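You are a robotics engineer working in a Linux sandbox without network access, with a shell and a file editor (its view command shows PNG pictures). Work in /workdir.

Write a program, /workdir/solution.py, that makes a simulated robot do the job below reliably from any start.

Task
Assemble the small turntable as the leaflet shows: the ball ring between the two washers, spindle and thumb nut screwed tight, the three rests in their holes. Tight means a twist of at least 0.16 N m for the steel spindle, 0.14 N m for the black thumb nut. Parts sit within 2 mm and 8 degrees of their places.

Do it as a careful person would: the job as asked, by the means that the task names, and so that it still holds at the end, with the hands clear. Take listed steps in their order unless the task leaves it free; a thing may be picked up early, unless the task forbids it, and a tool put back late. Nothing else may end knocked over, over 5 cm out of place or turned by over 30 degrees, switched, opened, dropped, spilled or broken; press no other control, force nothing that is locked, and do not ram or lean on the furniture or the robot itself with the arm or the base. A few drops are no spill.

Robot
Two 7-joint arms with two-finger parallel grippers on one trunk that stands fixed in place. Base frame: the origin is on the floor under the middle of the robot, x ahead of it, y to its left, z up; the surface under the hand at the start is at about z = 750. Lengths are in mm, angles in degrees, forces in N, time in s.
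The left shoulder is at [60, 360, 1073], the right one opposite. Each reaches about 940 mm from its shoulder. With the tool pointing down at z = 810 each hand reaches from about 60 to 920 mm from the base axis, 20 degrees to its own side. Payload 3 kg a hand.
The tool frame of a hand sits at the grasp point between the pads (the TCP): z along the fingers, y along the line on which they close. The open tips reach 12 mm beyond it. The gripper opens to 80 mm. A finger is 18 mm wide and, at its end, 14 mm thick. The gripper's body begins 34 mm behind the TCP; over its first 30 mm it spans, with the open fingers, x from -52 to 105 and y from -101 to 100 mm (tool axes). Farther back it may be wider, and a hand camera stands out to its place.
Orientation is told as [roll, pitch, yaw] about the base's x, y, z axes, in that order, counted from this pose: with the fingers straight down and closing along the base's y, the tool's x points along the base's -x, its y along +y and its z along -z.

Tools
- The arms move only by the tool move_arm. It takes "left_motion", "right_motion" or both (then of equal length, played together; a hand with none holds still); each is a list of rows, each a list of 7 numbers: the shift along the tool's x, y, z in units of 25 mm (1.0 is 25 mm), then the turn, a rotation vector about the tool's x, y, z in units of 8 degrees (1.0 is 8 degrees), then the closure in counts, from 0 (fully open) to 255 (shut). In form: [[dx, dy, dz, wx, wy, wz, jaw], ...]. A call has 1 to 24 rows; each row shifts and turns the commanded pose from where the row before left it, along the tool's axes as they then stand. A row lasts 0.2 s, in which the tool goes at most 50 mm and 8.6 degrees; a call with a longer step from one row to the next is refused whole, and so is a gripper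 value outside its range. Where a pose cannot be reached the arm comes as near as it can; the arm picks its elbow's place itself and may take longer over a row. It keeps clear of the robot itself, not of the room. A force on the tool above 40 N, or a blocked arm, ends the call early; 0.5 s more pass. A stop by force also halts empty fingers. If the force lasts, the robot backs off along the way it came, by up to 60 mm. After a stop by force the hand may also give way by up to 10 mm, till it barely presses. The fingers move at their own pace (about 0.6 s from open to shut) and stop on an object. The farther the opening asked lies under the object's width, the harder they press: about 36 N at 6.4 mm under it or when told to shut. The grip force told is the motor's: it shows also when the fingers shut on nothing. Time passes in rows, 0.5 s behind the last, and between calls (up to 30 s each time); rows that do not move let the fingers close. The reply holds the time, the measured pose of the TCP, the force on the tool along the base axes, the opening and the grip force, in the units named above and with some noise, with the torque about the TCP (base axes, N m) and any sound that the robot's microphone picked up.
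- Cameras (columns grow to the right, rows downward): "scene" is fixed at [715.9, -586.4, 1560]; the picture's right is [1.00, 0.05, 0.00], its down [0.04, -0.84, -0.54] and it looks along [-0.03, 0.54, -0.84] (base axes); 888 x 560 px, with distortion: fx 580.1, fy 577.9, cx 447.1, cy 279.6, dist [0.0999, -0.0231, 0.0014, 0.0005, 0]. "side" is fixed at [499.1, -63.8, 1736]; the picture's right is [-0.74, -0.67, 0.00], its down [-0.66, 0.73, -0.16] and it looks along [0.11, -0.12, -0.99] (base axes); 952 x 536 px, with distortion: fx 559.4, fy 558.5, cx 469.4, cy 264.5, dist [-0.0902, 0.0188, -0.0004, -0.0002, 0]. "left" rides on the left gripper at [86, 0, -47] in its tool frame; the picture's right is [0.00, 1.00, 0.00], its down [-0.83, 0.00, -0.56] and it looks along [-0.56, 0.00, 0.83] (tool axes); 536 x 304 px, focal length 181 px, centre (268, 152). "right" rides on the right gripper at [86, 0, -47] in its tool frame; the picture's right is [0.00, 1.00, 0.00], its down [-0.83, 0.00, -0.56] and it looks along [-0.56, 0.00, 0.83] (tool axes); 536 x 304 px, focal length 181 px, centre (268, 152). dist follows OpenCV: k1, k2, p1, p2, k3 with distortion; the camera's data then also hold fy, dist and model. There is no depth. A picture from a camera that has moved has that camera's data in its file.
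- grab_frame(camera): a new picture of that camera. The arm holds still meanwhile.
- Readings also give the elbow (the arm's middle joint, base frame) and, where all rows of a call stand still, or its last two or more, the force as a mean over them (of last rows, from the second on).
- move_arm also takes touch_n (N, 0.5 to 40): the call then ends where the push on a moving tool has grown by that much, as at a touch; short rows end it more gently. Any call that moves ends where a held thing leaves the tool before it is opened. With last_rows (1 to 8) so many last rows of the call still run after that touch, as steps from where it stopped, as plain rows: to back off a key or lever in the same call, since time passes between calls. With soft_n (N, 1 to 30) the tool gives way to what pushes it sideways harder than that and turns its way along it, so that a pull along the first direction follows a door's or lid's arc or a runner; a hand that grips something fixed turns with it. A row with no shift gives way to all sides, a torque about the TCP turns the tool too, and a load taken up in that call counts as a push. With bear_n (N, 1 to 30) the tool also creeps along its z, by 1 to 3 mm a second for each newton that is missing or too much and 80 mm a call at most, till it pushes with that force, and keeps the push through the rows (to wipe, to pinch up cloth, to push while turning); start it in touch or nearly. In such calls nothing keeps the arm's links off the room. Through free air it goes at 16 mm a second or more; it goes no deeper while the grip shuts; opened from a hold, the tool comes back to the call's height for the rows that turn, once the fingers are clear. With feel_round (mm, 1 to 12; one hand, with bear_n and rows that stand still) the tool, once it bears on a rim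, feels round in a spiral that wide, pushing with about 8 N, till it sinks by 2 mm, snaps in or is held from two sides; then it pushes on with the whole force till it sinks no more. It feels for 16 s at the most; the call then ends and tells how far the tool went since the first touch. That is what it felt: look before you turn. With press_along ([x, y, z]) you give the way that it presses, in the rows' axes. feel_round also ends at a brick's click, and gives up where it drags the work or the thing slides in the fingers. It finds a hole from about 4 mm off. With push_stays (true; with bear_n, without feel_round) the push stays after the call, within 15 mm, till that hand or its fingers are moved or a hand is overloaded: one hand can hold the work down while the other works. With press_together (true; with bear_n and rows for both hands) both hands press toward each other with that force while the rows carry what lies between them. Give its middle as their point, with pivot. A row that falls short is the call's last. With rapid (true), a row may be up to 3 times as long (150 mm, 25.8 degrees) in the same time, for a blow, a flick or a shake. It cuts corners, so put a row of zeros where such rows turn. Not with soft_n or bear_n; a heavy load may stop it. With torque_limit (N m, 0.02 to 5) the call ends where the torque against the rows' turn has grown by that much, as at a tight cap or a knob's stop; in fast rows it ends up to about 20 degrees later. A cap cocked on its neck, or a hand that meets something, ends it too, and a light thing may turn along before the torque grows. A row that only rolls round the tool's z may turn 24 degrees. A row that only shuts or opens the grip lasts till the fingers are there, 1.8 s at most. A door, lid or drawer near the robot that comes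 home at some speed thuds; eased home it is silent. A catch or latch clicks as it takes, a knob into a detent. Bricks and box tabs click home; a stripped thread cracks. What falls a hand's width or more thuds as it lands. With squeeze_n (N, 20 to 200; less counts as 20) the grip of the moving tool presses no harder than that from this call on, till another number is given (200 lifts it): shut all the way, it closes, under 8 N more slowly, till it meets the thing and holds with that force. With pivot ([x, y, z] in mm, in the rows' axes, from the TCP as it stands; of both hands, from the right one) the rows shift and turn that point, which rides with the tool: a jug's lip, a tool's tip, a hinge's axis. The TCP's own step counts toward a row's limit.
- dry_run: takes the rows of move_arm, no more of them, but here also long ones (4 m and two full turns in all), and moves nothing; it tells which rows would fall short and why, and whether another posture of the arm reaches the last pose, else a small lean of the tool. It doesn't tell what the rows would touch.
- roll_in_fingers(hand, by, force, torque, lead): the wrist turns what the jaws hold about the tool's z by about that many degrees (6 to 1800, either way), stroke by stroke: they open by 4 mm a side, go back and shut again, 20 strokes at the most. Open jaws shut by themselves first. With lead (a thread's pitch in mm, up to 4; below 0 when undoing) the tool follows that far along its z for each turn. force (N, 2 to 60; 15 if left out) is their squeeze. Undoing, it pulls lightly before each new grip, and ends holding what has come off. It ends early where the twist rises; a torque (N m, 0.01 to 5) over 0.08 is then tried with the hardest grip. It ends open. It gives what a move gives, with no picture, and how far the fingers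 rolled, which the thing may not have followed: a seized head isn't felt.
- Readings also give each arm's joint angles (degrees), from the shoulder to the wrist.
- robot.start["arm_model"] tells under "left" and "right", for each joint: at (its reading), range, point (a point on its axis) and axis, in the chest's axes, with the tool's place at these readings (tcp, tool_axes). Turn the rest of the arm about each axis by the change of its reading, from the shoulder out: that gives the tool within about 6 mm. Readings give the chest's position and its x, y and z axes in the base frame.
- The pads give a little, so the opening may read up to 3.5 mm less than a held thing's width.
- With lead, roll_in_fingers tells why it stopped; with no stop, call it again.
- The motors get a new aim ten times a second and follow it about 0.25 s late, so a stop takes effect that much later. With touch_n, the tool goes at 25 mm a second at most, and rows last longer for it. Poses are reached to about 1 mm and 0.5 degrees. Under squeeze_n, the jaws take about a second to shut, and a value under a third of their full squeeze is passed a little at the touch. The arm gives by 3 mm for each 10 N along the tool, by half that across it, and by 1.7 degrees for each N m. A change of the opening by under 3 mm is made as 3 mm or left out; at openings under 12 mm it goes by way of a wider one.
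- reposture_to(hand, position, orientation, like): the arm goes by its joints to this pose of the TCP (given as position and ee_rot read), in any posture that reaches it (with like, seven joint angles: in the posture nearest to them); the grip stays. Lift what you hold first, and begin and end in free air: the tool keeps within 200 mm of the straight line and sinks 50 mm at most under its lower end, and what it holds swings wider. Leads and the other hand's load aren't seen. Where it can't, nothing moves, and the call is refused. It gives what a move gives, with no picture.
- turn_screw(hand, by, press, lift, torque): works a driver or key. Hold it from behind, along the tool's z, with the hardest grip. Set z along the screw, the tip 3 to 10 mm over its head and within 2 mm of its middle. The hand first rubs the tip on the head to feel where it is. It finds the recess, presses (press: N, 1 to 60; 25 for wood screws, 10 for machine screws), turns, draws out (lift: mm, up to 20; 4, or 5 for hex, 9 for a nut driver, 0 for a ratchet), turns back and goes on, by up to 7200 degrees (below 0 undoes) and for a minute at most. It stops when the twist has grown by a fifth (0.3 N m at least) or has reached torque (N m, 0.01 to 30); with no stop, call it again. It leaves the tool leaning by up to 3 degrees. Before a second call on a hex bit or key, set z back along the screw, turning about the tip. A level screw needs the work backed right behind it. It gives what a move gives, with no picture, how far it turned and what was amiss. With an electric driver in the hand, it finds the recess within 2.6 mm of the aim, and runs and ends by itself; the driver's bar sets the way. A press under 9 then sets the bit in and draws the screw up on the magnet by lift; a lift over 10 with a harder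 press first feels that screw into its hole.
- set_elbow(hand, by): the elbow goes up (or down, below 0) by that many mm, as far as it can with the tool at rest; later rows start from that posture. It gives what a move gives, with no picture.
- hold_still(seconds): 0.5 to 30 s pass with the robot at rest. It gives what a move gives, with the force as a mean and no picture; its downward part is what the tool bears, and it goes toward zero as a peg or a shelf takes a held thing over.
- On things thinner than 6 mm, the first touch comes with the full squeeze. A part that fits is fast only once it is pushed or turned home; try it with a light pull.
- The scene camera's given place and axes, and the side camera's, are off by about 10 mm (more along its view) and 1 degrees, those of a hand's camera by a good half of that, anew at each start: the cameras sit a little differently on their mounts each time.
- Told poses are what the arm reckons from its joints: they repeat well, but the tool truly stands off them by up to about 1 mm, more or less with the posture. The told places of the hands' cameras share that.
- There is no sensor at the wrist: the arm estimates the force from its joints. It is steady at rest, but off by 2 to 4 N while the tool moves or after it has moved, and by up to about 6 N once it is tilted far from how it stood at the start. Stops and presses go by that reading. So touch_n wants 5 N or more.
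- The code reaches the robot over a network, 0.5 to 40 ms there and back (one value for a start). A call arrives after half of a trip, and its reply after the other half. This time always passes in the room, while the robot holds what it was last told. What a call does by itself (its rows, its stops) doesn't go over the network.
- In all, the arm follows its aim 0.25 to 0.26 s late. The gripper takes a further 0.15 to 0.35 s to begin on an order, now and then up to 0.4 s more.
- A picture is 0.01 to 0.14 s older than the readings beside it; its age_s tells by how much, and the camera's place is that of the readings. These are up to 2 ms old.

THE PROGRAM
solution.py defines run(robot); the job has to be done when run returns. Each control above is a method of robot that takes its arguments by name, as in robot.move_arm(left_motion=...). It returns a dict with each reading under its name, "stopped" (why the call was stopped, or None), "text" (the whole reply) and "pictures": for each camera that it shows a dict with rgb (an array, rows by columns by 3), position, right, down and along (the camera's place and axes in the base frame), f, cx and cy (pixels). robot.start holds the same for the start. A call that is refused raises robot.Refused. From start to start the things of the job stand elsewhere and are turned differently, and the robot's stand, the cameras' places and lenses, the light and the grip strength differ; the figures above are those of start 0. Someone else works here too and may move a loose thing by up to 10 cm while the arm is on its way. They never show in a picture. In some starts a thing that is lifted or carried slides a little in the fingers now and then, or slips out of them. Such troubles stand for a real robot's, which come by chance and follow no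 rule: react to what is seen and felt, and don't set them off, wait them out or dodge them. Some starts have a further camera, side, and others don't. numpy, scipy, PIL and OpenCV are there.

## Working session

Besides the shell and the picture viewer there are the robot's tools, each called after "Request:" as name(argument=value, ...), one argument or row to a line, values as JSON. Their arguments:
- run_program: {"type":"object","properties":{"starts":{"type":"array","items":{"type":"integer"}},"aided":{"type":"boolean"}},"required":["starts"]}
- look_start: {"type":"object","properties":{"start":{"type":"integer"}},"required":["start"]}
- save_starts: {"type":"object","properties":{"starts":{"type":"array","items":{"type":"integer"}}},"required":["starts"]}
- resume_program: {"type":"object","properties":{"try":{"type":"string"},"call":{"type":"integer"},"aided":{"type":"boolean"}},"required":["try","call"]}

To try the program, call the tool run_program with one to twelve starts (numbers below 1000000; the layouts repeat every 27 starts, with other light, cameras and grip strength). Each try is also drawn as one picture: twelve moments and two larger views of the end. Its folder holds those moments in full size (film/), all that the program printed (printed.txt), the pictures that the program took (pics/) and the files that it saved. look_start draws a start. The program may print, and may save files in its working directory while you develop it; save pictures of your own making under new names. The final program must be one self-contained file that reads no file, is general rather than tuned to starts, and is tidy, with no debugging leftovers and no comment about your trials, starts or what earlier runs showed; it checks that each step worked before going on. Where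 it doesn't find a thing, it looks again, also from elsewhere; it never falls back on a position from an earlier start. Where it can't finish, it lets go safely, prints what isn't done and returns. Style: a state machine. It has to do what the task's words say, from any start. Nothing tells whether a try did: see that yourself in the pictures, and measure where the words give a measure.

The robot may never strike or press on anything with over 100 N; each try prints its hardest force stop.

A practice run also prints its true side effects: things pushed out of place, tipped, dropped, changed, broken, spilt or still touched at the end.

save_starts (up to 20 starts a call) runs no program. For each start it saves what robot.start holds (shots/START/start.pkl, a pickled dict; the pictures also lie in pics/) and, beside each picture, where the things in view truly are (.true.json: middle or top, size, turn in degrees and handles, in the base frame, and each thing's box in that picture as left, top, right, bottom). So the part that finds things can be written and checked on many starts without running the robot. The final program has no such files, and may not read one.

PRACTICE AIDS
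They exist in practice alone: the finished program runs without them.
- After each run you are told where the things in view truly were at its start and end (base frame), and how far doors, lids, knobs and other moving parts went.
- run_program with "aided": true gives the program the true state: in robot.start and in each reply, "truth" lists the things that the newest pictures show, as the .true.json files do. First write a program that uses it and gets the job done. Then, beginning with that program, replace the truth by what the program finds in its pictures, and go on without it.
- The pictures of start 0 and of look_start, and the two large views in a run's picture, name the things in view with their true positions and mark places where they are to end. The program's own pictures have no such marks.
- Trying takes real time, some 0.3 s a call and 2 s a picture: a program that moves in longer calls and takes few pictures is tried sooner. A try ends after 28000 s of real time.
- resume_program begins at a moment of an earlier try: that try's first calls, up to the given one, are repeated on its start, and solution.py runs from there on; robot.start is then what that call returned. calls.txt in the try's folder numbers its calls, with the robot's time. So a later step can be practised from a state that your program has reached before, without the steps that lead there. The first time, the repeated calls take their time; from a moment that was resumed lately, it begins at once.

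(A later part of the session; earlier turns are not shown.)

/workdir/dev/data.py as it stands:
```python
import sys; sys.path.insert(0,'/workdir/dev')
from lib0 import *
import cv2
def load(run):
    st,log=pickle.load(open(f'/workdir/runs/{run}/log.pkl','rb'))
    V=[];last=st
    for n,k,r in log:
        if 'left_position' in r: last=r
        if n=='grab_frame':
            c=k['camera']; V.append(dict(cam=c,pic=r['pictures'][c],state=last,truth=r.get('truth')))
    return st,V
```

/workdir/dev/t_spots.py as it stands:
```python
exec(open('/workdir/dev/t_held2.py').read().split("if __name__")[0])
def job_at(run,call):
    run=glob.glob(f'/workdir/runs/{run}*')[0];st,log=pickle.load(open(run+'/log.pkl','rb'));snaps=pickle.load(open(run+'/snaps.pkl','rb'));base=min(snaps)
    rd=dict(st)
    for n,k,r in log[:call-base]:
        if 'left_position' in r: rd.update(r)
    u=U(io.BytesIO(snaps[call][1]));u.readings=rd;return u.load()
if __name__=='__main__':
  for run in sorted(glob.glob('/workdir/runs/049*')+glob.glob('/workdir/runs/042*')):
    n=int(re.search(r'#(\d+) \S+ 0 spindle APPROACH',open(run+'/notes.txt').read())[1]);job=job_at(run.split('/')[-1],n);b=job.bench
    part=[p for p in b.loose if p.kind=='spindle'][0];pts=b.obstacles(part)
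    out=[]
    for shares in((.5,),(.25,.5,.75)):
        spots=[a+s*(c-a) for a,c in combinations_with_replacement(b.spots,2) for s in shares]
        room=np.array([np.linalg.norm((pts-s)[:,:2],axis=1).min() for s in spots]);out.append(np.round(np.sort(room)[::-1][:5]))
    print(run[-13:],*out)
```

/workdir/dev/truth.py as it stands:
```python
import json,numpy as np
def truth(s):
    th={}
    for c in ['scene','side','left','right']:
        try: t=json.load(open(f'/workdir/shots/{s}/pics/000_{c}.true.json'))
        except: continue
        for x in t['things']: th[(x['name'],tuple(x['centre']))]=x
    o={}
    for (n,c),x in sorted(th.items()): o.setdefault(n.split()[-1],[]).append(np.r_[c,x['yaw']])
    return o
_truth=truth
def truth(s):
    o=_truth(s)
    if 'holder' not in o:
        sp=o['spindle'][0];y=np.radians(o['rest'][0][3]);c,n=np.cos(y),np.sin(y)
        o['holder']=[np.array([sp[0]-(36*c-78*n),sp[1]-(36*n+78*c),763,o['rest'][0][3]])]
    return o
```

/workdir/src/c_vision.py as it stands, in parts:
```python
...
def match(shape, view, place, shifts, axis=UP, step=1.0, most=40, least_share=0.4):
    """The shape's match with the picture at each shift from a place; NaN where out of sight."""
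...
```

```bash
cd /workdir; grep -n "^#\|mount\|cal " runs/062_start3024/notes.txt | cut -c1-150 | head -120
```

```text
1:#0 t0 0 spindle SURVEY 
4:#2 t6 0 spindle CALIBRATE 
5:    cal [-0.  0.  0.] [650.51 -67.8  750.  ] 0.97 0.74
6:    cal [-0.  0.  0.] [648.8  -67.12 750.  ] 1.00 0.80
7:    cal [-0.  0.  0.] [648.38 -69.01 750.  ] 0.97 0.82
8:    cal [-0.  0.  0.] [649.77 -70.21 750.  ] 0.99 0.77
9:    mount [ 0.08 -1.12  0.61  0.06 -0.05  0.01] [649.46 -68.67 750.  ] 0.96
10:    mount [ 0.09 -1.1   0.61  0.07 -0.05  0.01] [649.46 -68.67 750.  ] 0.96
11:#10 t21 0 spindle TAKE_STOCK 
22:#15 t33 0 spindle PLAN foot[649, -69, 767]t0 spindle[852, -183, 791]t0
24:#15 t33 0 spindle APPROACH 
26:#19 t50 0 spindle GRASP foot[649, -69, 767]t0 spindle[852, -183, 791]t0
28:#23 t56 0 spindle ALIGN 
31:#24 t58 0 spindle RECOVER 
33:#25 t60 0 spindle HUNT 
37:#31 t70 0 spindle PLAN foot[649, -69, 767]t0 spindle[852, -182, 791]t0
39:#32 t101 0 spindle APPROACH 
41:#36 t113 0 spindle GRASP foot[649, -69, 767]t0 spindle[852, -182, 791]t0
43:#40 t119 0 spindle ALIGN 
47:#44 t126 0 spindle SEAT foot[649, -69, 767]t0 spindle[649, -69, 853]t0
50:#49 t133 0 spindle SCREW 
54:#65 t294 0 spindle INSPECT foot[649, -69, 767]t0 spindle[649, -69, 809]t0
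57:#68 t299 1 washer PLAN foot[649, -69, 767]t0 washer[711, -266, 776]t0 washer[748, -209, 776]t0
65:#74 t299 1 washer APPROACH 
67:#78 t310 1 washer GRASP foot[649, -69, 767]t0 washer[711, -266, 776]t0 washer[748, -209, 776]t0
69:#83 t318 1 washer ALIGN 
72:#85 t322 1 washer RECOVER 
74:#86 t323 1 washer HUNT 
78:#92 t334 1 washer PLAN foot[649, -69, 767]t0 washer[711, -266, 776]t0 washer[717, -168, 760]t25
90:#103 t349 1 washer APPROACH 
92:#108 t366 1 washer GRASP foot[649, -69, 767]t0 washer[711, -266, 776]t0 washer[717, -168, 760]t25
94:#112 t373 1 washer ALIGN 
100:#119 t382 1 washer SEAT foot[649, -69, 767]t0 washer[711, -266, 776]t0 washer[649, -69, 871]t1
103:#124 t392 1 washer PRESS 
105:#131 t406 1 washer INSPECT foot[649, -69, 767]t0 washer[711, -266, 776]t0 washer[648, -69, 798]t0
107:#134 t411 2 ring PLAN foot[649, -69, 767]t0 ring[784, -151, 777]t0
112:#137 t411 2 ring APPROACH 
114:#141 t419 2 ring GRASP foot[649, -69, 767]t0 ring[784, -151, 777]t0
116:#146 t427 2 ring ALIGN 
119:#148 t432 2 ring RECOVER 
121:#149 t433 2 ring PRESS 
123:#155 t446 2 ring INSPECT foot[649, -69, 767]t0 ring[649, -69, 803]t0
125:#158 t451 3 washer PLAN foot[649, -69, 767]t0 washer[711, -266, 776]t0 washer[648, -69, 798]t0
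130:#161 t451 3 washer APPROACH 
132:#165 t458 3 washer GRASP foot[649, -69, 767]t0 washer[711, -266, 776]t0 washer[648, -69, 798]t0
134:#172 t468 3 washer ALIGN 
138:#174 t472 3 washer RECOVER 
140:#175 t473 3 washer HUNT 
144:#181 t484 3 washer PLAN foot[649, -69, 767]t0 washer[692, -218, 762]t29 washer[648, -69, 798]t0
152:#188 t498 3 washer APPROACH 
154:#192 t506 3 washer GRASP foot[649, -69, 767]t0 washer[692, -218, 762]t29 washer[648, -69, 798]t0
156:#196 t513 3 washer ALIGN 
162:#202 t520 3 washer SEAT foot[649, -69, 767]t0 washer[648, -71, 872]t2 washer[648, -69, 798]t0
165:#210 t532 3 washer PRESS 
167:#219 t548 3 washer INSPECT foot[649, -69, 767]t0 washer[649, -69, 808]t0 washer[648, -69, 798]t0
169:#222 t553 4 head PLAN foot[649, -69, 767]t0 head[499, 68, 761]t0
171:#222 t553 4 head APPROACH 
173:#226 t558 4 head GRASP foot[649, -69, 767]t0 head[499, 68, 761]t0
175:#230 t565 4 head ALIGN 
178:#231 t567 4 head RECOVER 
180:#232 t568 4 head HUNT 
184:#239 t580 4 head PLAN foot[649, -69, 767]t0 head[500, 69, 761]t0
186:#241 t596 4 head APPROACH 
188:#246 t605 4 head GRASP foot[649, -69, 767]t0 head[500, 69, 761]t0
190:#252 t615 4 head ALIGN 
193:#256 t620 4 head SEAT foot[649, -69, 767]t0 head[649, -69, 881]t0
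196:#261 t630 4 head INSPECT foot[649, -69, 767]t0 head[649, -69, 821]t0
202:#264 t632 5 nut PLAN foot[649, -69, 767]t0 nut[475, -189, 755]t0
204:#264 t632 5 nut APPROACH 
206:#268 t638 5 nut GRASP foot[649, -69, 767]t0 nut[475, -189, 755]t0
208:#272 t644 5 nut ALIGN 
212:#274 t649 5 nut RECOVER 
214:#275 t650 5 nut HUNT 
218:#281 t660 5 nut PLAN foot[649, -69, 767]t0 nut[530, -150, 755]t0
220:#282 t673 5 nut APPROACH 
222:#287 t684 5 nut GRASP foot[649, -69, 767]t0 nut[530, -150, 755]t0
224:#294 t695 5 nut ALIGN 
228:#297 t699 5 nut SEAT foot[649, -69, 767]t0 nut[649, -69, 882]t0
232:#304 t708 5 nut ALIGN 
237:#307 t710 5 nut SEAT foot[649, -69, 767]t0 nut[648, -70, 881]t0
241:#315 t720 5 nut ALIGN 
246:#318 t722 5 nut SEAT foot[649, -69, 767]t0 nut[648, -69, 880]t0
250:#322 t727 5 nut SCREW 
254:#331 t895 5 nut INSPECT foot[648, -69, 767]t0 nut[648, -69, 840]t0
261:#334 t898 5 nut SCREW 
263:#341 t920 5 nut INSPECT foot[648, -69, 767]t0 nut[648, -69, 840]t0
270:#344 t924 6 rest PLAN foot[648, -69, 767]t0 rest[816, -240, 777]t0 rest[791, -279, 777]t0 rest[766, -318, 777]t0
272:#344 t924 6 rest APPROACH 
274:#348 t939 6 rest GRASP foot[648, -69, 767]t0 rest[816, -240, 777]t0 rest[791, -279, 777]t0 rest[766, -318, 777]t0
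276:#353 t946 6 rest ALIGN 
280:#355 t951 6 rest RECOVER 
282:#356 t952 6 rest HUNT 
287:#369 t994 6 rest PLAN foot[648, -69, 767]t0 rest[780, -188, 786]t0 rest[791, -279, 777]t0 rest[766, -318, 777]t0
289:#370 t1015 6 rest APPROACH 
291:#374 t1039 6 rest GRASP foot[648, -69, 767]t0 rest[780, -188, 786]t0 rest[791, -279, 777]t0 rest[766, -318, 777]t0
293:#379 t1046 6 rest ALIGN 
302:#383 t1052 6 rest SEAT foot[648, -69, 767]t0 rest[697, -58, 873]t0 rest[791, -279, 777]t0 rest[766, -318, 777]t0
305:#390 t1063 6 rest INSPECT foot[648, -69, 767]t0 rest[698, -58, 830]t0 rest[791, -279, 777]t0 rest[766, -318, 777]t0
312:#393 t1065 6 rest PRESS 
314:#400 t1077 6 rest INSPECT foot[648, -69, 767]t0 rest[698, -58, 830]t0 rest[791, -279, 777]t0 rest[766, -318, 777]t0
321:#404 t1084 6 rest PRESS 
323:#410 t1095 6 rest INSPECT foot[648, -69, 767]t0 rest[697, -58, 830]t0 rest[791, -279, 777]t0 rest[766, -318, 777]t0
329:#414 t1102 6 rest PRESS 
331:#420 t1113 6 rest INSPECT foot[648, -69, 767]t0 rest[697, -58, 830]t0 rest[791, -279, 777]t0 rest[766, -318, 777]t0
338:#423 t1115 6 rest PRESS 
340:#429 t1126 6 rest INSPECT foot[648, -69, 767]t0 rest[697, -58, 830]t0 rest[791, -279, 777]t0 rest[766, -318, 777]t0
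347:#433 t1133 6 rest PRESS 
349:#439 t1144 6 rest INSPECT foot[648, -69, 767]t0 rest[697, -58, 830]t0 rest[791, -279, 777]t0 rest[766, -318, 777]t0
355:#443 t1151 6 rest PRESS 
357:#449 t1162 6 rest INSPECT foot[648, -69, 767]t0 rest[697, -59, 830]t0 rest[791, -279, 777]t0 rest[766, -318, 777]t0
364:#452 t1164 6 rest PRESS 
366:#460 t1177 6 rest INSPECT foot[648, -69, 767]t0 rest[697, -58, 830]t0 rest[791, -279, 777]t0 rest[766, -318, 777]t0
373:#463 t1180 6 rest PRESS 
375:#469 t1191 6 rest INSPECT foot[648, -69, 767]t0 rest[697, -59, 830]t0 rest[791, -279, 777]t0 rest[766, -318, 777]t0
381:#473 t1198 6 rest PRESS 
383:#479 t1208 6 rest INSPECT foot[648, -69, 767]t0 rest[697, -59, 830]t0 rest[791, -279, 777]t0 rest[766, -318, 777]t0
390:#482 t1211 6 rest PRESS 
392:#490 t1224 6 rest GIVE_UP foot[648, -69, 767]t0 rest[697, -59, 830]t0 rest[791, -279, 777]t0 rest[766, -318, 777]t0
```

```bash
cd /workdir; cat dev/build.py; cat dev/brief.sh; ls dev; sed -n 1,150p src/c_vision.py
```

```text
import sys,glob
s='\n\n\n'.join(open(f).read().strip('\n') for f in sorted(glob.glob('/workdir/src/[a-z]_*.py')))+'\n'
if 'final' in sys.argv: s=''.join(l for l in s.splitlines(True) if not l.rstrip().endswith('# DEV'))
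else: s+=open('/workdir/dev/tap.py').read()
if 'resume' in sys.argv:
    import pickle,base64
    run=glob.glob(f'/workdir/runs/{sys.argv[2]}*')[0];n=int(sys.argv[3]);st,b=pickle.load(open(run+'/snaps.pkl','rb'))[n]
    s+=f"SNAP = ({st!r}, {base64.b64encode(b)!r}); BASE = {n}\n"
    if len(sys.argv)>4: s+=open(sys.argv[4]).read()
    print(run,st)
elif len(sys.argv)>1 and sys.argv[1].endswith('.py'): s+=open(sys.argv[1]).read()
compile(s,'solution.py','exec'); open('/workdir/solution.py','w').write(s); print(len(s.splitlines()),'lines')
#!/bin/bash
# brief.sh RUN [from-regex]: compact state trace
grep -v "^    \(dry\|cal\|stock\|hole\|part\|entry\|roll\|stack\|held\|SOUND\|mount\|survey\|leaflet\|INJ\)" /workdir/runs/$1*/notes.txt | sed 's/foot\[[^]]*\]t0//; s/stopped in row.*//; s/\.\([0-9]\)[0-9]/.\1/g; s/  */ /g' | cut -c1-${W:-150}
an1.py
an2.py
an3.py
an4.py
b2.txt
bench_b2.pkl
bench_b3.pkl
bench_base.pkl
bench_joint.pkl
bench_single.pkl
brief.sh
build.py
calls.py
data.py
drops.py
env.py
ex1.py
ex2.py
ex3.py
ex4.py
ex5.py
ex6.py
ex7.py
ex8.py
ex9.py
geo.pkl
geo.py
geo2.py
hunts
lib0.py
mk_hunts.py
ov.py
sheet.py
slips.py
sub.py
t_al.py
t_bench.py
t_c2.py
t_c3.py
t_c4.py
t_c5.py
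t_cal.py
t_case.py
t_cock.py
t_cover.py
t_crop.py
t_diag.py
t_fit.py
t_foot.py
t_h.py
t_held.py
t_held2.py
t_held3.py
t_hunt.py
t_insp.py
t_like.py
t_none.py
t_plan.py
t_show.py
t_slide.py
t_spots.py
t_steep.py
t_survey.py
t_tone.py
t_why.py
t_why2.py
tap.py
truth.py
x_1090.py
x_drop.py
x_from.py
x_one.py
x_repark.py
x_slips.py
x_twist.py
# --------------------------------------------------------------------------- seeing

LENS_PLACE = np.array([86.0, 0.0, -47.0])
LENS_AXES = np.array([[0, 1, 0], [-0.8264, 0, -0.5631], [-0.5631, 0, 0.8264]]).T
HERE = np.zeros((1, 3))

Outline = namedtuple("Outline", "points pixels normals cues share")
Marks = namedtuple("Marks", "points pixels normals")
Sighting = namedtuple("Sighting", "place axis quality")


def box_corners(x, y, z):
    return np.array([(a, b, c) for a in x for b in y for c in z], float)


def frame_about(axis):
    """A rotation that takes the vertical to this axis."""
    side = unit(np.cross([0.0, 1.0, 0.0] if abs(axis[1]) < 0.9 else [1.0, 0.0, 0.0], axis))
    return np.column_stack([side, np.cross(axis, side), axis])


def sample(image, pixels, interpolation=cv2.INTER_LINEAR):
    pixels = pixels.astype(np.float32)
    return cv2.remap(image, pixels[..., 0], pixels[..., 1], interpolation,
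                     borderMode=cv2.BORDER_REPLICATE)


class View:
    """One picture, with the means to project places into it."""

    def __init__(self, picture, tool=None, mount=None):
        rgb = np.asarray(picture["rgb"])
        self.focal = np.array([picture["f"], picture.get("fy", picture["f"])], np.float32)
        self.centre = np.array([picture["cx"] - 0.5, picture["cy"] - 0.5], np.float32)
        if picture.get("dist") is not None:
            matrix = np.diag([*self.focal, 1.0])
            matrix[:2, 2] = self.centre
            rgb = cv2.undistort(rgb, matrix, np.asarray(picture["dist"], float))
        self.rgb = cv2.GaussianBlur(rgb.astype(np.float32), (0, 0), 0.6)
        red, green, blue = np.moveaxis(np.log(self.rgb + 12), 2, 0)
        self.tones = np.dstack([np.log(self.rgb.mean(2) + 12), blue - red, red - green])
        self.clear = cv2.erode((rgb.max(2) > 0).astype(np.uint8), np.ones((3, 3), np.uint8))
        self.clear[:3] = self.clear[-3:] = self.clear[:, :3] = self.clear[:, -3:] = 0
        self.told = (np.asarray(picture["position"], float),
                     np.column_stack([picture["right"], picture["down"], picture["along"]]))
        self.tool = tool
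        self.mount = mount

    @property
    def error(self):
        """How far from its true place this view may put a thing on the table."""
        if self.tool is None:
            return 45.0
        return 10.0 if self.mount.any() else 25.0

    def lens(self, mount=None):
        """The camera's place and axes; a hand's camera is corrected by its mount's error."""
        if self.tool is None:
            return self.told
        mount = self.mount if mount is None else mount
        place, axes = self.tool
        return place + axes @ (LENS_PLACE + mount[:3]), axes @ turn(mount[3:]) @ LENS_AXES

    def project(self, points, mount=None):
        place, axes = self.lens(mount)
        return self.flatten((points - place) @ axes)

    def flatten(self, local):
        return local[..., :2] / np.maximum(local[..., 2:], 1.0) * self.focal + self.centre

    def shows(self, pixels):
        return sample(self.clear, np.clip(pixels, -9, 4000), cv2.INTER_NEAREST) > 0

    def cover(self, points):
        """Rule out the part of the picture behind a convex body."""
        hull = cv2.convexHull(np.clip(self.project(points), -4000, 4000).astype(np.int32))
        cv2.fillConvexPoly(self.clear, hull, 0)
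        cv2.polylines(self.clear, [hull], True, 0, 3)

    def cover_fingers(self, opening):
        place, axes = self.tool
        for side in (-1, 1):
            tip = box_corners((-10, 10), side * (opening / 2 + np.array([0, 15])), (-10, 12))
            root = box_corners((-12, 12), side * (opening / 2 + np.array([2, 28])), (-40, -16))
            self.cover(place + np.vstack([tip, root]) @ axes.T)

    def cover_shape(self, shape, place, axis=UP):
        rim = np.array([heading(angle) for angle in range(0, 360, 15)])
        for solid in shape.solids:
            ends = [rim * (solid.radius + 1) + z * UP for z in (solid.bottom, solid.top)]
            self.cover(place + np.vstack(ends) @ frame_about(axis).T)

    def contrast(self, pixels, normals, cues, gap):
        """How well the picture shows each edge point's cue: 1 at best."""
        inside = sample(self.tones, pixels - gap * normals)
        outside = sample(self.tones, pixels + gap * normals)
        step = inside - outside
        result = np.einsum("...i,...i", step, cues[..., :3])
        free, line = cues[..., 3], cues[..., 4]
        if free.any():
            size = np.minimum(2.5 * np.sqrt(np.einsum("...i,...i", step, step)), 1)
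            result = np.where(free, np.maximum(result, free * size), result)
        if line.any():
            dip = np.minimum(inside[..., 0], outside[..., 0]) - sample(self.tones, pixels)[..., 0]
            result = np.where(line, 9 * dip, result)
        return np.clip(result, -0.5, 1.0)


def outline(shape, view, place, axis=UP, spacing=2.0, most=72):
    """Points on the shape's edges that the shape itself does not hide from this view."""
    frame = frame_about(axis)
    eye = (view.lens()[0] - place) @ frame
    pixel = np.linalg.norm(eye) / view.focal[0]
    pieces = []
    for circle in shape.circles:
        count = int(np.clip(2 * np.pi * circle.radius / (pixel * spacing), 8, most))
        angles = np.arange(count) * 2 * np.pi / count
        out = np.column_stack([np.cos(angles), np.sin(angles), np.zeros(count)])
        points = out * circle.radius + circle.z * UP
        facing = np.sum(unit(eye - points) * out, 1)
        keep = {"all": facing < 2, "far": facing < 0, "near": facing > 0.1}[circle.arc]
        pieces.append(np.hstack([points, np.cross(UP, out), out, [circle.cue] * count])[keep])
    for wall in shape.walls:
        distance = np.hypot(eye[0], eye[1])
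        if distance < 2 * wall.radius:
            continue
        length = (wall.top - wall.bottom) * distance / np.linalg.norm(eye)
        heights = np.linspace(wall.bottom, wall.top, int(np.clip(length / pixel / spacing, 2, 24)))
        for side in (-1, 1):
            out = heading(np.degrees(np.arctan2(eye[1], eye[0])
                                     + side * np.arccos(wall.radius / distance)))
            pieces.append(np.array([[*(out * wall.radius + z * UP), *UP, *out, *wall.cue]
                                    for z in heights]))
    points, along, out, cues = np.hsplit(np.vstack(pieces), (3, 6, 9))
    rays = points[:, None] + unit(eye - points)[:, None] * np.arange(1.5, 90, 1.5)[:, None]
    radius, z = np.hypot(rays[..., 0], rays[..., 1]), rays[..., 2]
    seen = np.ones(len(points), bool)
    for solid in shape.solids:
        bore = solid.bore + 0.8 if solid.bore else -1
        seen &= ~((radius > bore) & (radius < solid.radius - 0.8)
                  & (z > solid.bottom + 0.8) & (z < solid.top - 0.8)).any(1)
    points, along, out = (v[seen] @ frame.T for v in (points, along, out))
    pixels = view.project(place + points)
    normals = unit(view.project(place + points + 0.2 * along) - pixels)[:, ::-1] * [1, -1]
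    outward = np.sum((view.project(place + points + 0.2 * out) - pixels) * normals, 1)
    share = float(view.shows(pixels[None]).mean()) if len(pixels) else 0.0
    return Outline(points, pixels, normals * np.where(outward < 0, -1, 1)[:, None],
                   cues[seen].astype(np.float32), share)
```

```bash
cd /workdir; python - <<'E'
import glob,re,collections,numpy as np
out=collections.defaultdict(list)
for f in sorted(glob.glob('runs/0[3-6]*/notes.txt')):
    kind=None
    for l in open(f):
        m=re.match(r'#(\d+) t\d+ (\d+) (\w+) (\w+)(.*)',l)
        if m: kind=m[3];hdr=l;continue
        m=re.match(r'\s+inspect \[(.*?)\] (\S+) (\S+)',l)
        if m:
            v=list(map(float,m[1].split()))
            want={'spindle':809,'nut':840,'rest':830}.get(kind)
            if f', {want}]' in hdr and float(m[3])>0.6: out[kind].append((v[2],f.split('/')[1]))
for k,v in out.items():
    a=np.array([x[0] for x in v]); print(k,len(a),np.percentile(a,[0,5,25,50,75,95,100]).round(2))
    print(collections.Counter(x[1] for x in v if x[0]>1.5))
E
sed -n 246,270p runs/062_start3024/notes.txt | cut -c1-170; ls runs/062_start3024 runs/062_start3024/pics | head -30; cat dev/t_insp.py; cat dev/env.py
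```

```text
rest 161 [-1.53 -0.92 -0.25  0.15  0.71  2.52  4.91]
Counter({'062_start3024': 10, '062_start3027': 8, '035_start24': 1})
spindle 43 [0.08 0.19 0.52 0.63 1.1  1.42 1.72]
Counter({'042_start1090': 1})
nut 48 [-0.49 -0.24  0.16  0.26  0.45  0.7   1.9 ]
Counter({'062_start3024': 2})
#318 t722 5 nut SEAT foot[649, -69, 767]t0 nut[648, -69, 880]t0
    entry [-0.06  0.1   2.4 ]
    seat True [-0.01  0.07  2.4 ] (0.90 0.10 -0.40) stopped in row 3 (ri
    held [-0.    0.   -0.71] swing 0 0.95 (2.12 1.51 1.66 0.99 0.83 0.99 1.04 1.01 1.01)
#322 t727 5 nut SCREW 
    roll [648.9 -69.4 852.2] 64.81 850.00 None
    roll [649.2 -68.8 850. ] -65.81 850.00 None
    roll [649.1 -69.2 848.4] 69.41 455.00 the twist at the wrist rose to the torque asked for
#331 t895 5 nut INSPECT foot[648, -69, 767]t0 nut[648, -69, 840]t0
    stack [-0.08  0.11  0.  ] 0.68 0.58
    holes 358 2.49 0.84
    hole 0 [0. 0. 0.] 0.00
    hole 1 [0.08 0.81 0.  ] 1.00
    hole 2 [ 0.69 -0.4   0.  ] 1.00
    inspect [-0.32 -0.09  1.9 ] 0.21 0.93
#334 t898 5 nut SCREW 
    roll [649.3 -69.  850.2] 10.80 18.00 the twist at the wrist rose to the torque asked for
#341 t920 5 nut INSPECT foot[648, -69, 767]t0 nut[648, -69, 840]t0
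    stack [-0.53  0.54  0.  ] 0.71 0.62
    holes 0 2.43 0.54
    hole 0 [0. 0. 0.] 0.00
    hole 1 [0. 0. 0.] 0.00
    hole 2 [-0.29 -0.2   0.  ] 1.00
    inspect [ 0.18 -0.3   1.78] 0.21 1.00
#344 t924 6 rest PLAN foot[648, -69, 767]t0 rest[816, -240, 777]t0 rest[791, -279, 777]t0 rest[766, -318, 777]t0
runs/062_start3024:
calls.txt
film
film.png
log.pkl
notes.txt
pics
printed.txt
snaps.pkl
solution.py

runs/062_start3024/pics:
000_left.json
000_left.png
000_right.json
000_right.png
000_scene.json
000_scene.png
000_side.json
000_side.png
005_right.json
005_right.png
008_right.json
008_right.png
010_right.json
010_right.png
013_right.json
013_right.png
017_right.json
017_right.png
exec(open('/workdir/dev/env.py').read())
mount=np.array([1.87,6.52,-3.54,-0.18,-0.02,-0.65]);ims=[];st,V=run_log('015')
for i,k,z in [(49,'spindle',25),(80,'washer',46),(104,'ring',50)]:
    v=hand_view(V[i],mount);F=find(FOOT,v,np.array([533.5,28,750]),5)[0].place
    c=v.project(F+60*UP).astype(int)
    ims.append(draw(v,[(SHAPES[k]+SPINDLE.hidden().raised(25-z),F+z*UP,UP,(0,255,0))],7,(c[0]-45,c[1]-45,c[0]+45,c[1]+55)))
tile(ims,3)
import sys,pickle,time,glob; sys.path.insert(0,'/workdir/dev')
for f in sorted(glob.glob('/workdir/src/[a-z]_*.py')): exec(compile(open(f).read(),f,'exec'))
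NOTES=[]
def dev_note(*a): NOTES.append(a)
from truth import truth
from data import load
from lib0 import rot_of
np.set_printoptions(precision=2,suppress=True,linewidth=200)
def hand_view(v,mount):
    s=v['state'];h=v['cam']
    w=View(v['pic'],(np.array(s[h+'_position']),rot_of(s[h+'_ee_rot'])),mount); w.cover_fingers(s[h+'_gripper_width']); return w
def start_views(s):
    d=pickle.load(open(f'/workdir/shots/{s}/start.pkl','rb'));o={}
    for c,p in d['pictures'].items():
        if c in('left','right'):
            v=View(p,(np.array(d[c+'_position']),rot_of(d[c+'_ee_rot'])),np.zeros(6)); v.cover_fingers(80)
        else: v=View(p)
        o[c]=v
    return o
import json
def json_view(path,mount,width):
    j=json.load(open(path.replace('.png','.json')));j['rgb']=cv2.imread(path)[...,::-1].copy()
    R=np.c_[j['right'],j['down'],j['along']]@LENS_AXES.T;R=Rotation.from_matrix(R).as_matrix()
    v=View(j,(np.array(j['position'])-R@LENS_PLACE,R),mount);v.cover_fingers(width);return v
def draw(view,items,scale=4,box=None):
    im=cv2.resize(np.clip(view.rgb,0,255).astype(np.uint8)[...,::-1],None,fx=scale,fy=scale,interpolation=cv2.INTER_CUBIC)
    m=cv2.resize(view.clear,None,fx=scale,fy=scale,interpolation=cv2.INTER_NEAREST); im[m==0]=im[m==0]*.75
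    for shape,place,axis,col in items:
        for p in outline(shape,view,place,axis).pixels: cv2.circle(im,tuple(np.round((p+.5)*scale-.5).astype(int)),1,col,-1)
    if box: im=im[box[1]*scale:box[3]*scale,box[0]*scale:box[2]*scale]
    return im
def tile(ims,cols,out='/workdir/view/a.png'):
    h=max(i.shape[0] for i in ims);w=max(i.shape[1] for i in ims);W=np.zeros((h*((len(ims)+cols-1)//cols),w*cols,3),np.uint8)
    for k,i in enumerate(ims): W[k//cols*h:k//cols*h+i.shape[0],k%cols*w:k%cols*w+i.shape[1]]=i
    cv2.imwrite(out,W)
def run_log(n):
    run=glob.glob(f'/workdir/runs/{n}*')[0];st,log=pickle.load(open(run+'/log.pkl','rb'));last=st;out={}
    for i,(name,k,r) in enumerate(log):
        if 'left_position' in r: last=r
        if name=='grab_frame': c=k['camera'];out[i]=dict(cam=c,pic=r['pictures'][c],state=last,truth=r.get('truth'))
    return st,out
```

```bash
cd /workdir; grep -n "mount\|cal \|inspect\|press\|INSPECT\|stack" runs/062_start3027/notes.txt | cut -c1-130 | tail -70; cat dev/tap.py
```

```text
191:    press 0.30 24.40 [0.26 0.36 0.3 ] stopped in row 15 (r
192:#265 t644 2 ring INSPECT foot[533, 28, 767]t0 ring[533, 28, 803]t180
193:    stack [ 0.02  0.07 -0.  ] 0.92 0.62
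225:    stack [0.08 0.2  0.  ] 0.98 0.70
230:    press 0.10 24.40 [ 0.25 -0.31  0.1 ] stopped in row 14 (r
231:#317 t749 3 washer INSPECT foot[533, 28, 767]t0 washer[533, 29, 798]t180 washer[533, 28, 808]t0
232:    stack [-0.23  0.08 -0.  ] 0.97 0.67
245:    press -4.00 23.50 [-0.12  0.01 -4.  ] None
264:#377 t902 4 head INSPECT foot[533, 28, 767]t0 head[533, 28, 821]t0
265:    stack [-0.48 -0.52 -0.  ] 0.96 0.81
295:    stack [ 0.16 -0.34 -0.  ] 0.97 0.83
303:#425 t1161 5 nut INSPECT foot[533, 28, 767]t0 nut[533, 28, 840]t0
304:    stack [ 0.16  0.36 -0.  ] 0.95 0.80
309:    inspect [0.13 0.04 0.07] 0.74 0.97
371:    cal [-0.  0.  0.] [530.18  30.24 750.  ] 0.82 0.93
372:    cal [-0.  0.  0.] [533.71  32.6  750.  ] 0.79 0.99
373:    cal [-0.  0.  0.] [538.43  28.86 750.  ] 0.89 0.98
374:    cal [-0.  0.  0.] [535.19  24.82 750.  ] 0.74 0.84
375:    mount [-2.18 -2.83  1.29  0.1  -0.34  0.05] [533.9   28.69 750.  ] 0.86
376:    mount [-3.41 -2.78  0.92  0.15 -0.15  0.04] [533.53  29.15 750.  ] 0.84
401:    stack [ 0.55 -0.07  0.  ] 0.71 0.46
410:#557 t1434 6 rest INSPECT foot[533, 28, 767]t0 rest[581, 40, 830]t0 rest[704, -138, 777]t0 rest[658, -147, 777]t0
411:    stack [ 0.12 -0.88  0.  ] 0.40 0.14
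412:    stack [-0.42 -0.68  2.  ] 0.89 0.79
416:    inspect [ 0.2  -0.46  2.06] 0.55 0.92
418:    press 1.10 0.00 [0.82 0.28 1.1 ] stopped in row 4 (le
419:#567 t1452 6 rest INSPECT foot[533, 28, 767]t0 rest[581, 40, 830]t0 rest[704, -138, 777]t0 rest[658, -147, 777]t0
420:    stack [-0.32 -0.58  0.  ] 0.48 0.32
421:    stack [0.25 0.12 2.  ] 0.78 0.67
425:    inspect [-0.06 -0.87  2.65] 0.34 0.98
427:    press 0.30 0.00 [ 0.54 -0.03  0.3 ] None
428:#576 t1466 6 rest INSPECT foot[533, 28, 767]t0 rest[582, 40, 830]t0 rest[704, -138, 777]t0 rest[658, -147, 777]t0
429:    stack [-1.19  0.01  0.  ] 0.54 0.40
433:    inspect [ 0.37 -0.25  0.57] 0.51 1.00
490:    stack [ 0.58 -0.58  0.  ] 0.88 0.57
498:#650 t1586 7 rest INSPECT foot[533, 28, 767]t0 rest[582, 40, 830]t0 rest[518, -19, 830]t0 rest[767, -325, 8]t90
499:    stack [0.55 1.15 0.  ] 0.42 0.16
500:    stack [-0.2   0.59  2.  ] 0.89 0.82
503:    inspect [ 0.82 -0.43  2.48] 0.35 0.94
505:    press 0.80 0.00 [-0.09 -1.07  0.8 ] stopped in row 4 (le
506:#660 t1604 7 rest INSPECT foot[533, 28, 767]t0 rest[582, 40, 830]t0 rest[519, -19, 830]t0 rest[767, -325, 8]t90
507:    stack [ 1.21 -1.75  0.  ] 0.36 0.11
508:    stack [0.67 0.21 2.  ] 0.87 0.78
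511:    inspect [ 0.06 -0.44  2.21] 0.43 0.96
513:    press 0.20 0.00 [-0.29 -1.02  0.2 ] None
514:#669 t1618 7 rest INSPECT foot[533, 28, 767]t0 rest[582, 40, 830]t0 rest[519, -19, 830]t0 rest[767, -325, 8]t90
515:    stack [-0.96  0.8   0.  ] 0.41 0.13
516:    stack [0.21 0.18 2.  ] 0.90 0.76
519:    inspect [-0.3  -0.    2.06] 0.42 0.88
521:    press 0.30 0.00 [ 0.27 -1.08  0.3 ] None
522:#680 t1637 7 rest INSPECT foot[533, 28, 767]t0 rest[582, 40, 830]t0 rest[519, -19, 830]t0 rest[767, -325, 8]t90
523:    stack [0.15 0.1  0.  ] 0.36 0.11
524:    stack [-0.39 -0.25  2.  ] 0.88 0.82
527:    inspect [ 0.74 -0.22  2.26] 0.57 0.94
529:    press 0.30 0.00 [ 0.29 -0.86  0.3 ] None
530:#689 t1650 7 rest INSPECT foot[533, 28, 767]t0 rest[582, 40, 830]t0 rest[519, -19, 830]t0 rest[767, -325, 8]t90
531:    stack [-0.32 -0.74  0.  ] 0.39 0.11
532:    stack [0.1  0.43 2.  ] 0.86 0.77
535:    inspect [-0.02 -0.27  1.83] 0.54 0.98
537:    press 0.10 0.00 [-0.37 -1.2   0.1 ] None
538:#698 t1664 7 rest INSPECT foot[533, 28, 767]t0 rest[581, 40, 830]t0 rest[519, -19, 830]t0 rest[767, -325, 8]t90
539:    stack [-0.44  0.25  0.  ] 0.44 0.20
540:    stack [ 0.28 -0.31  2.  ] 0.90 0.66
543:    inspect [-0.29  0.03  1.78] 0.31 0.98
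551:    cal [ 3.37 -2.44 -3.22] [533.3   28.56 750.  ] 0.82 0.96
552:    cal [ 3.37 -2.44 -3.22] [533.17  29.57 750.  ] 0.91 0.85
553:    cal [ 3.37 -2.44 -3.22] [532.77  29.56 750.  ] 0.75 0.87
554:    cal [ 3.37 -2.44 -3.22] [532.67  29.19 750.  ] 0.95 0.86
555:    mount [ 4.13 -2.2  -3.17  0.25 -0.19  0.03] [532.97  29.21 750.  ] 0.80
556:    mount [ 3.21 -1.32 -3.54  0.36 -0.04  0.22] [532.74  29.   750.  ] 0.83


import pickle, traceback, time as _time
np.set_printoptions(precision=2, suppress=True, linewidth=200)
class Tap:
    def __init__(s, robot):
        s.r = robot; s.start = robot.start; s.Refused = robot.Refused; s.log = []; s.truth = robot.start.get('truth')
    def __getattr__(s, name):
        def f(**k):
            r = getattr(s.r, name)(**k)
            if r.get('truth'): s.truth = r['truth']; dev_moves(s.truth)
            for l in r['text'].split('\n'):
                if l.startswith(('sound', 'hear')): dev_note('SOUND', l)
            s.log.append((name, k, r)); return r
        return f
SNAP = None; BASE = 0; TAP = None; OUT = []
def _fmt(a):
    if isinstance(a, (float, np.floating)): return f'{a:.2f}'
    if isinstance(a, (tuple, list)): return '(' + ' '.join(map(_fmt, a)) + ')'
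    return str(a)
def dev_note(*a): OUT.append('    ' + ' '.join(map(_fmt, a)))
def dev_truth(kinds):
    return ' '.join(f"{t['name'].split()[-1]}{[int(v) for v in t['centre']]}t{t.get('tilt')}" for t in (TAP.truth or []) if t['name'].split()[-1] in kinds)
def dev_yaws():
    return ' '.join(f"{t['name'].split()[-1]}{np.round(t['centre'],1)}y{t['yaw']}" for t in (TAP.truth or []) if t['name'].split()[-1] in ('foot', 'head', 'nut', 'spindle'))
LAST = {}
def dev_moves(truth):
    for t in truth:
        k = t['name'].split()[-1]
        if k in ('foot', 'holder', 'leaflet', 'head', 'nut'):
            c = np.array(t['centre'])
            if k in LAST and np.linalg.norm(LAST[k][0] - c) > 6 and abs(LAST[k][0][2] - c[2]) < 2 and c[2] < 770 + 200 * (k == 'leaflet'): dev_note('MOVED', k, LAST[k], c, t['yaw'])
            LAST[k] = (c, t['yaw'])
import io, base64
SNAPS = {}
class _P(pickle.Pickler):
    def persistent_id(s, o):
        if o is TAP: return 'robot'
        if isinstance(o, type) and globals().get(o.__name__) is o and o.__module__ == Job.__module__: return o.__name__
        if isinstance(o, dict) and 'left_position' in o: return 'readings'
class _U(pickle.Unpickler):
    def persistent_load(s, k): return TAP if k == 'robot' else s.readings if k == 'readings' else _Old if k == 'Pick' and SNAP[0] in ('PLAN', 'HUNT') else globals()[k]
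class _Old(tuple):
    def __new__(c, *a): return tuple.__new__(c, a)
def dev_state(job, state):
    keep, job.overviews = job.overviews, []
    b = io.BytesIO(); _P(b).dump(job); SNAPS.setdefault(len(TAP.log) + BASE, (state.name, b.getvalue())); job.overviews = keep
    d = job.bench.done; k = STEPS[d].kind if d < 9 else '-'
    OUT.append(f"#{len(TAP.log) + BASE} t{job.hands[0].readings['clock']:.0f} {d} {k} {state.name} " + (dev_truth([k, 'foot']) if state.name in ('PLAN', 'GRASP', 'SEAT', 'GIVE_UP', 'INSPECT') else ''))
    if HOOK: HOOK(job, state)
HOOK = None
def dev_roll(hand, reply):
    dev_note('roll', hand.place, hand.pose.yaw, reply['fingers rolled'], str(reply['stopped']))
_run = run
def run(robot):
    global TAP
    TAP = Tap(robot); OUT.clear(); LAST.clear(); SNAPS.clear(); dev_moves(TAP.truth or [])
    try:
        if SNAP:
            u = _U(io.BytesIO(base64.b64decode(SNAP[1]))); u.readings = dict(robot.start); job = u.load()
            job.visits.clear(); globals().get('experiment', lambda job: job.run(State[SNAP[0]]))(job)
        else: _run(TAP)
    except Exception: OUT.append(traceback.format_exc()); print(OUT[-1][-600:])
    finally:
        if type(robot).__name__ != 'Replay':
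            open('notes.txt', 'w').write('\n'.join(OUT) + '\n')
            pickle.dump(SNAPS, open('snaps.pkl', 'wb'))
            pickle.dump((robot.start, TAP.log), open('log.pkl', 'wb'))
```

```bash
cd /workdir; du -sh runs | tail -1; ls runs/*/log.pkl | wc -l; ls runs/*/snaps.pkl | tail -30; cat dev/t_why2.py | head -30; sed -n 1,254p src/e_hand.py
```

```text
6.6G	runs
86
runs/049_start3007/snaps.pkl
runs/049_start3008/snaps.pkl
runs/049_start3009/snaps.pkl
runs/049_start3010/snaps.pkl
runs/050_start3008/snaps.pkl
runs/051_start3003/snaps.pkl
runs/052_start3003/snaps.pkl
runs/053_start3001/snaps.pkl
runs/054_start3007/snaps.pkl
runs/055_start3006/snaps.pkl
runs/058_start3011/snaps.pkl
runs/058_start3012/snaps.pkl
runs/058_start3013/snaps.pkl
runs/058_start3014/snaps.pkl
runs/058_start3015/snaps.pkl
runs/058_start3016/snaps.pkl
runs/058_start3017/snaps.pkl
runs/058_start3018/snaps.pkl
runs/059_start3011/snaps.pkl
runs/060_start3016/snaps.pkl
runs/061_start3012/snaps.pkl
runs/062_start3019/snaps.pkl
runs/062_start3020/snaps.pkl
runs/062_start3021/snaps.pkl
runs/062_start3022/snaps.pkl
runs/062_start3023/snaps.pkl
runs/062_start3024/snaps.pkl
runs/062_start3025/snaps.pkl
runs/062_start3026/snaps.pkl
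runs/062_start3027/snaps.pkl
exec(open('/workdir/dev/t_spots.py').read().split("if __name__==")[0])
job=job_at('049_start3005',405);b=job.bench;part=[p for p in b.loose if p.strayed and p.kind=='ring'][0]
for yaw in(141,321):
  for lean in (0,8,-8,15,-15):
    for aside in(-6,6):
        pose=Pose(part.middle,yaw,lean);pose=shifted(pose,-tool_axes(pose)@[aside,0,3]);pose=raised(pose,5)
        print(yaw,lean,aside,*[np.round(gaps(pose,P,[56,56])).clip(0,30).astype(int) for P in(b.holder,b.leaflet,np.vstack([surface(p.shape,p.place,p.axis) for p in b.others(part)]))],[round(h.spare_reach(raised(pose,150))) for h in job.hands])
# --------------------------------------------------------------------------- moving a hand

# A pose of the tool: its yaw about the vertical, and its lean about the line on which the
# fingers close. With a lean above zero the fingers point forward, away from the camera.
Pose = namedtuple("Pose", "place yaw lean")

# A part in the fingers: its shape, and its lower end and its axis in the tool's axes.
Held = namedtuple("Held", "shape offset axis")

TOOL_DOWN = np.diag([-1.0, 1.0, -1.0])
FULL_OPENING, TIP = 80.0, 12.0
ROW_SHIFT, ROW_TURN, MOST_ROWS = 25.0, 8.0, 24
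PAUSE = [[0] * 6] * 2

# The angles by which a held part may have swung between the pads.
SWINGS = (0, -7, 7, -14, 14, -22, 22, -32, 32)

# Where the wrist lies from the TCP, and the least and the greatest distance from its shoulder.
WRIST_BEHIND, WRIST_ASIDE, WRIST_NEAREST, WRIST_FARTHEST = 207.0, 88.0, 230.0, 706.0


class Blocked(Exception):
    """A move through what should be free air did not arrive."""


class Dropped(Exception):
    """The held part has left the fingers."""


def tool_axes(pose):
    return turn(pose.yaw * UP) @ turn([0, -pose.lean, 0]) @ TOOL_DOWN


def shifted(pose, by):
    return pose._replace(place=pose.place + by)


def raised(pose, by):
    return shifted(pose, by * UP)


def standing_off(pose, by):
    """So much above a pose; a hand that is nearly level also draws back, to see past itself."""
    back = 1.2 * abs(pose.lean) * (abs(pose.lean) > STEEP)
    return shifted(pose, by * UP + back * heading(pose.yaw))


def between(start, goal, share):
    return Pose(*(a + share * (b - a) for a, b in zip(start, goal)))


def nearest_angle(angle, to):
    return to + (angle - to + 180) % 360 - 180


class Hand:
    """One arm with its gripper and camera. Both hands share one dict of the newest readings."""

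    def __init__(self, robot, side, readings):
        self.robot, self.side, self.readings = robot, side, readings
        self.sense = 1 if side == "right" else -1
        self.shoulder = (np.array(readings["chest position"])
                         + robot.start["arm_model"][side]["point"][0])
        self.mount = np.zeros(6)
        self.jaw = 255 * (1 - min(self.width, FULL_OPENING) / FULL_OPENING)
        self.held = self.aim = None
        self.shunned = []

    @property
    def place(self):
        return np.array(self.readings[f"{self.side}_position"], float)

    @property
    def axes(self):
        angles = self.readings[f"{self.side}_ee_rot"]
        return Rotation.from_euler("xyz", angles, degrees=True).as_matrix() @ TOOL_DOWN

    @property
    def width(self):
        return float(self.readings[f"{self.side}_gripper_width"])

    @property
    def pose(self):
        """The present pose; the last joint tells how far round the yaw has gone."""
        axes = self.axes
        yaw = bearing(axes[:, 1]) - 90
        last_joint = self.readings[f"{self.side}_joint angles"][6]
        wound = self.azimuth(self.place) - self.sense * last_joint
        lean = np.degrees(np.arctan2(axes[:, 2] @ heading(yaw), -axes[2, 2]))
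        return Pose(self.place, nearest_angle(yaw, wound), lean)

    @property
    def held_end(self):
        return self.place + self.axes @ self.held.offset

    def azimuth(self, place):
        return bearing(place - self.shoulder)

    def middle_yaw(self, place):
        return self.azimuth(place) + 45 * self.sense

    def spare_turn(self, pose):
        return 150 - abs(pose.yaw - self.middle_yaw(pose.place))

    def wrist(self, pose):
        along = tool_axes(pose)[:, 2]
        flange = pose.place - WRIST_BEHIND * along - self.shoulder
        return flange - WRIST_ASIDE * unit(flange - (flange @ along) * along)

    def spare_reach(self, pose):
        return WRIST_FARTHEST - float(np.linalg.norm(self.wrist(pose)))

    def spare_room(self, pose):
        return float(np.hypot(*self.wrist(pose)[:2])) - WRIST_NEAREST

    def rows_through(self, poses):
        place, axes, rows = self.place, self.axes, []
        for pose in poses:
            swing = Rotation.from_matrix(axes.T @ tool_axes(pose)).as_rotvec(degrees=True)
            rows.append([*((pose.place - place) @ axes / ROW_SHIFT), *(swing / ROW_TURN)])
            place, axes = pose.place, tool_axes(pose)
        return rows

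    def motion(self, rows):
        return {f"{self.side}_motion": [[*map(float, row), self.jaw] for row in rows]}

    def reaches(self, pose):
        """Whether the arm can come down to a pose; an awkward one is tried in a dry run."""
        if abs(pose.lean) < 25 and min(self.spare_turn(pose), self.spare_room(pose)) >= 0:
            return True
        way = [between(self.pose, standing_off(pose, 70), share) for share in np.arange(1, 9) / 8]
        reply = self.robot.dry_run(**self.motion(self.rows_through(way + [raised(pose, 30), pose])))
        dev_note("dry", pose, reply["text"][:150].replace("\n", " | "))  # DEV
        short_rows = reply.get(f"{self.side} hand would fall short", "").split("(")[0]
        return not any(int(row) >= len(way) for row in re.findall(r"\d+", short_rows))

    def command(self, name, **arguments):
        reply = getattr(self.robot, name)(**arguments)
        self.readings.update(reply)
        return reply

    def play(self, rows, **options):
        """Run rows of shift and turn; tell whether all of them ran."""
        for first in range(0, len(rows), MOST_ROWS):
            motion = self.motion(rows[first:first + MOST_ROWS])
            stopped = self.command("move_arm", **motion, **options)["stopped"] or ""
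            if self.held and (self.width < 4 or "left the tool" in stopped):
                raise Dropped
            if stopped:
                return False
        return True

    def glide(self, goal, stride):
        """Go straight to a pose, easing in and out; tell whether the hand came to rest there."""
        start = self.pose
        stride = min(stride, 30.0) if self.held else stride
        swing = np.hypot(goal.yaw - start.yaw, goal.lean - start.lean)
        count = 1 + int(1.3 * max(np.linalg.norm(goal.place - start.place) / stride, swing / 7.5))
        even = np.arange(1, count + 1) / count
        shares = even - 0.25 * np.sin(2 * np.pi * even) / (2 * np.pi)
        ran = self.play(self.rows_through(between(start, goal, share) for share in shares) + PAUSE)
        return ran and np.linalg.norm(self.place - goal.place) < 15

    def move(self, goal, stride=45.0):
        """Go to a pose through free air, or else back to where the move began."""
        start = self.pose
        if not self.glide(goal, stride):
            dev_note("short", self.pose, self.readings["text"].split("\n")[-3:])  # DEV
            self.glide(start, stride / 2)
            raise Blocked(f"the {self.side} hand did not get to {np.round(goal.place)}")

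    def rise_to(self, z, stride=45.0):
        if z > self.place[2] + 1:
            self.move(raised(self.pose, z - self.place[2]), stride)

    def centre_on(self, place, within):
        """Trim the TCP's place. The joints stick in very short moves, so each try is a detour."""
        detour = np.array([2.0, 2.0, 2.0])
        for count in range(1, 9):
            if apart(self.place, place) <= within:
                break
            back = at_height(place - self.place, 0) / min(count, 3) - detour
            rows = [[*(shift @ self.axes / ROW_SHIFT), 0, 0, 0] for shift in (detour, back)]
            self.play(rows + PAUSE)

    def feel_to(self, goal, force, stride=5.0):
        """Go toward a pose till the tool meets so much force; tell by how much it stays above."""
        start = self.pose
        count = 1 + int(np.linalg.norm(goal.place - start.place) / stride)
        way = [between(start, goal, share) for share in np.arange(1, count + 1) / count]
        self.play(self.rows_through(way), touch_n=force)
        return float(self.place[2] - goal.place[2])

    def feel_down(self, z, force, stride=5.0, creep=0):
        """Go straight down till the tool meets so much force; tell by how much it stays above z.

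        The last `creep` millimetres are gone very slowly."""
        depth = self.place[2] - z - creep
        count = 1 + int(abs(depth) / stride)
        self.play([[*(-step * self.axes[2] / ROW_SHIFT), 0, 0, 0]
                   for step in [depth / count] * count + [1.0] * creep], touch_n=force)
        return float(self.place[2] - z)

    def feel_round(self, reach):
        """Bear down on a rim and feel round for the opening."""
        self.play(PAUSE, bear_n=10, feel_round=reach, press_along=(-self.axes[2]).tolist())

    def set_opening(self, opening):
        self.held = None
        self.jaw = float(255 * (1 - opening / FULL_OPENING))
        self.play(PAUSE[:1])

    def roll(self, by, thread):
        """Turn a threaded part. Tells how far the fingers rolled and the twist that ended it."""
        self.held = None
        reply = self.command("roll_in_fingers", hand=self.side, by=by, force=15,
                             torque=thread.torque, lead=float(np.sign(by) * thread.pitch))
        dev_roll(self, reply)  # DEV
        stopped = reply["stopped"] or ""
        slipped = re.search(r"about ([\d.]+) N m", stopped)
        twist = float(slipped[1]) if slipped else thread.torque * ("torque asked" in stopped)
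        return abs(reply["fingers rolled"]), twist

    def view_of(self, picture):
        view = View(picture, (self.place, self.axes), self.mount)
        view.cover_fingers(self.width)
        return view

    def look(self):
        return self.view_of(self.robot.grab_frame(camera=self.side)["pictures"][self.side])

    def see_held(self, view):
        """Follow the held part where it has slid or swung in the fingers, and mask it.

        A hand that is nearly level sees the part end on, which shows only how far out it is."""
        shape, axes, along = self.held.shape, self.axes, turn(self.pose.yaw * UP)
        end_on, found = abs(self.pose.lean) > STEEP, []
        if end_on:
            slides, spread, swings = np.arange(-6, 6.1, 0.5)[:, None] * along[:, 0], (2, 0, 0), (0,)
        else:
            slides, spread, swings = np.arange(-22, 3, 0.5)[:, None] * UP, (0, 0, 5), SWINGS
        for swing in swings:
            rotation = axes @ turn([0, swing, 0])
            place, axis = self.place + rotation @ self.held.offset, rotation @ self.held.axis
            scores = np.nan_to_num(match(shape, view, place, slides, axis, least_share=0))
            scores += 0.1 * (np.linalg.norm(slides, axis=1) < 1)
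            seen = fit(shape, [view], place + slides[scores.argmax()], axis, spread,
                       (0, 3 if swing else 0), along)
            found.append((scores.max() + seen.quality + 0.4 * (swing == 0), swing, seen))
        _, swing, seen = max(found, key=lambda entry: entry[0])
        dev_note("held", (seen.place - self.held_end) @ along, "swing", swing, seen.quality, [f[0] for f in found])  # DEV
        if seen.quality > 0.4 and (swing or end_on or abs(seen.place - self.held_end)[2] > 1.5):
            self.held = Held(shape, (seen.place - self.place) @ axes, seen.axis @ axes)
        view.cover_shape(shape, self.held_end, axes @ self.held.axis)
```

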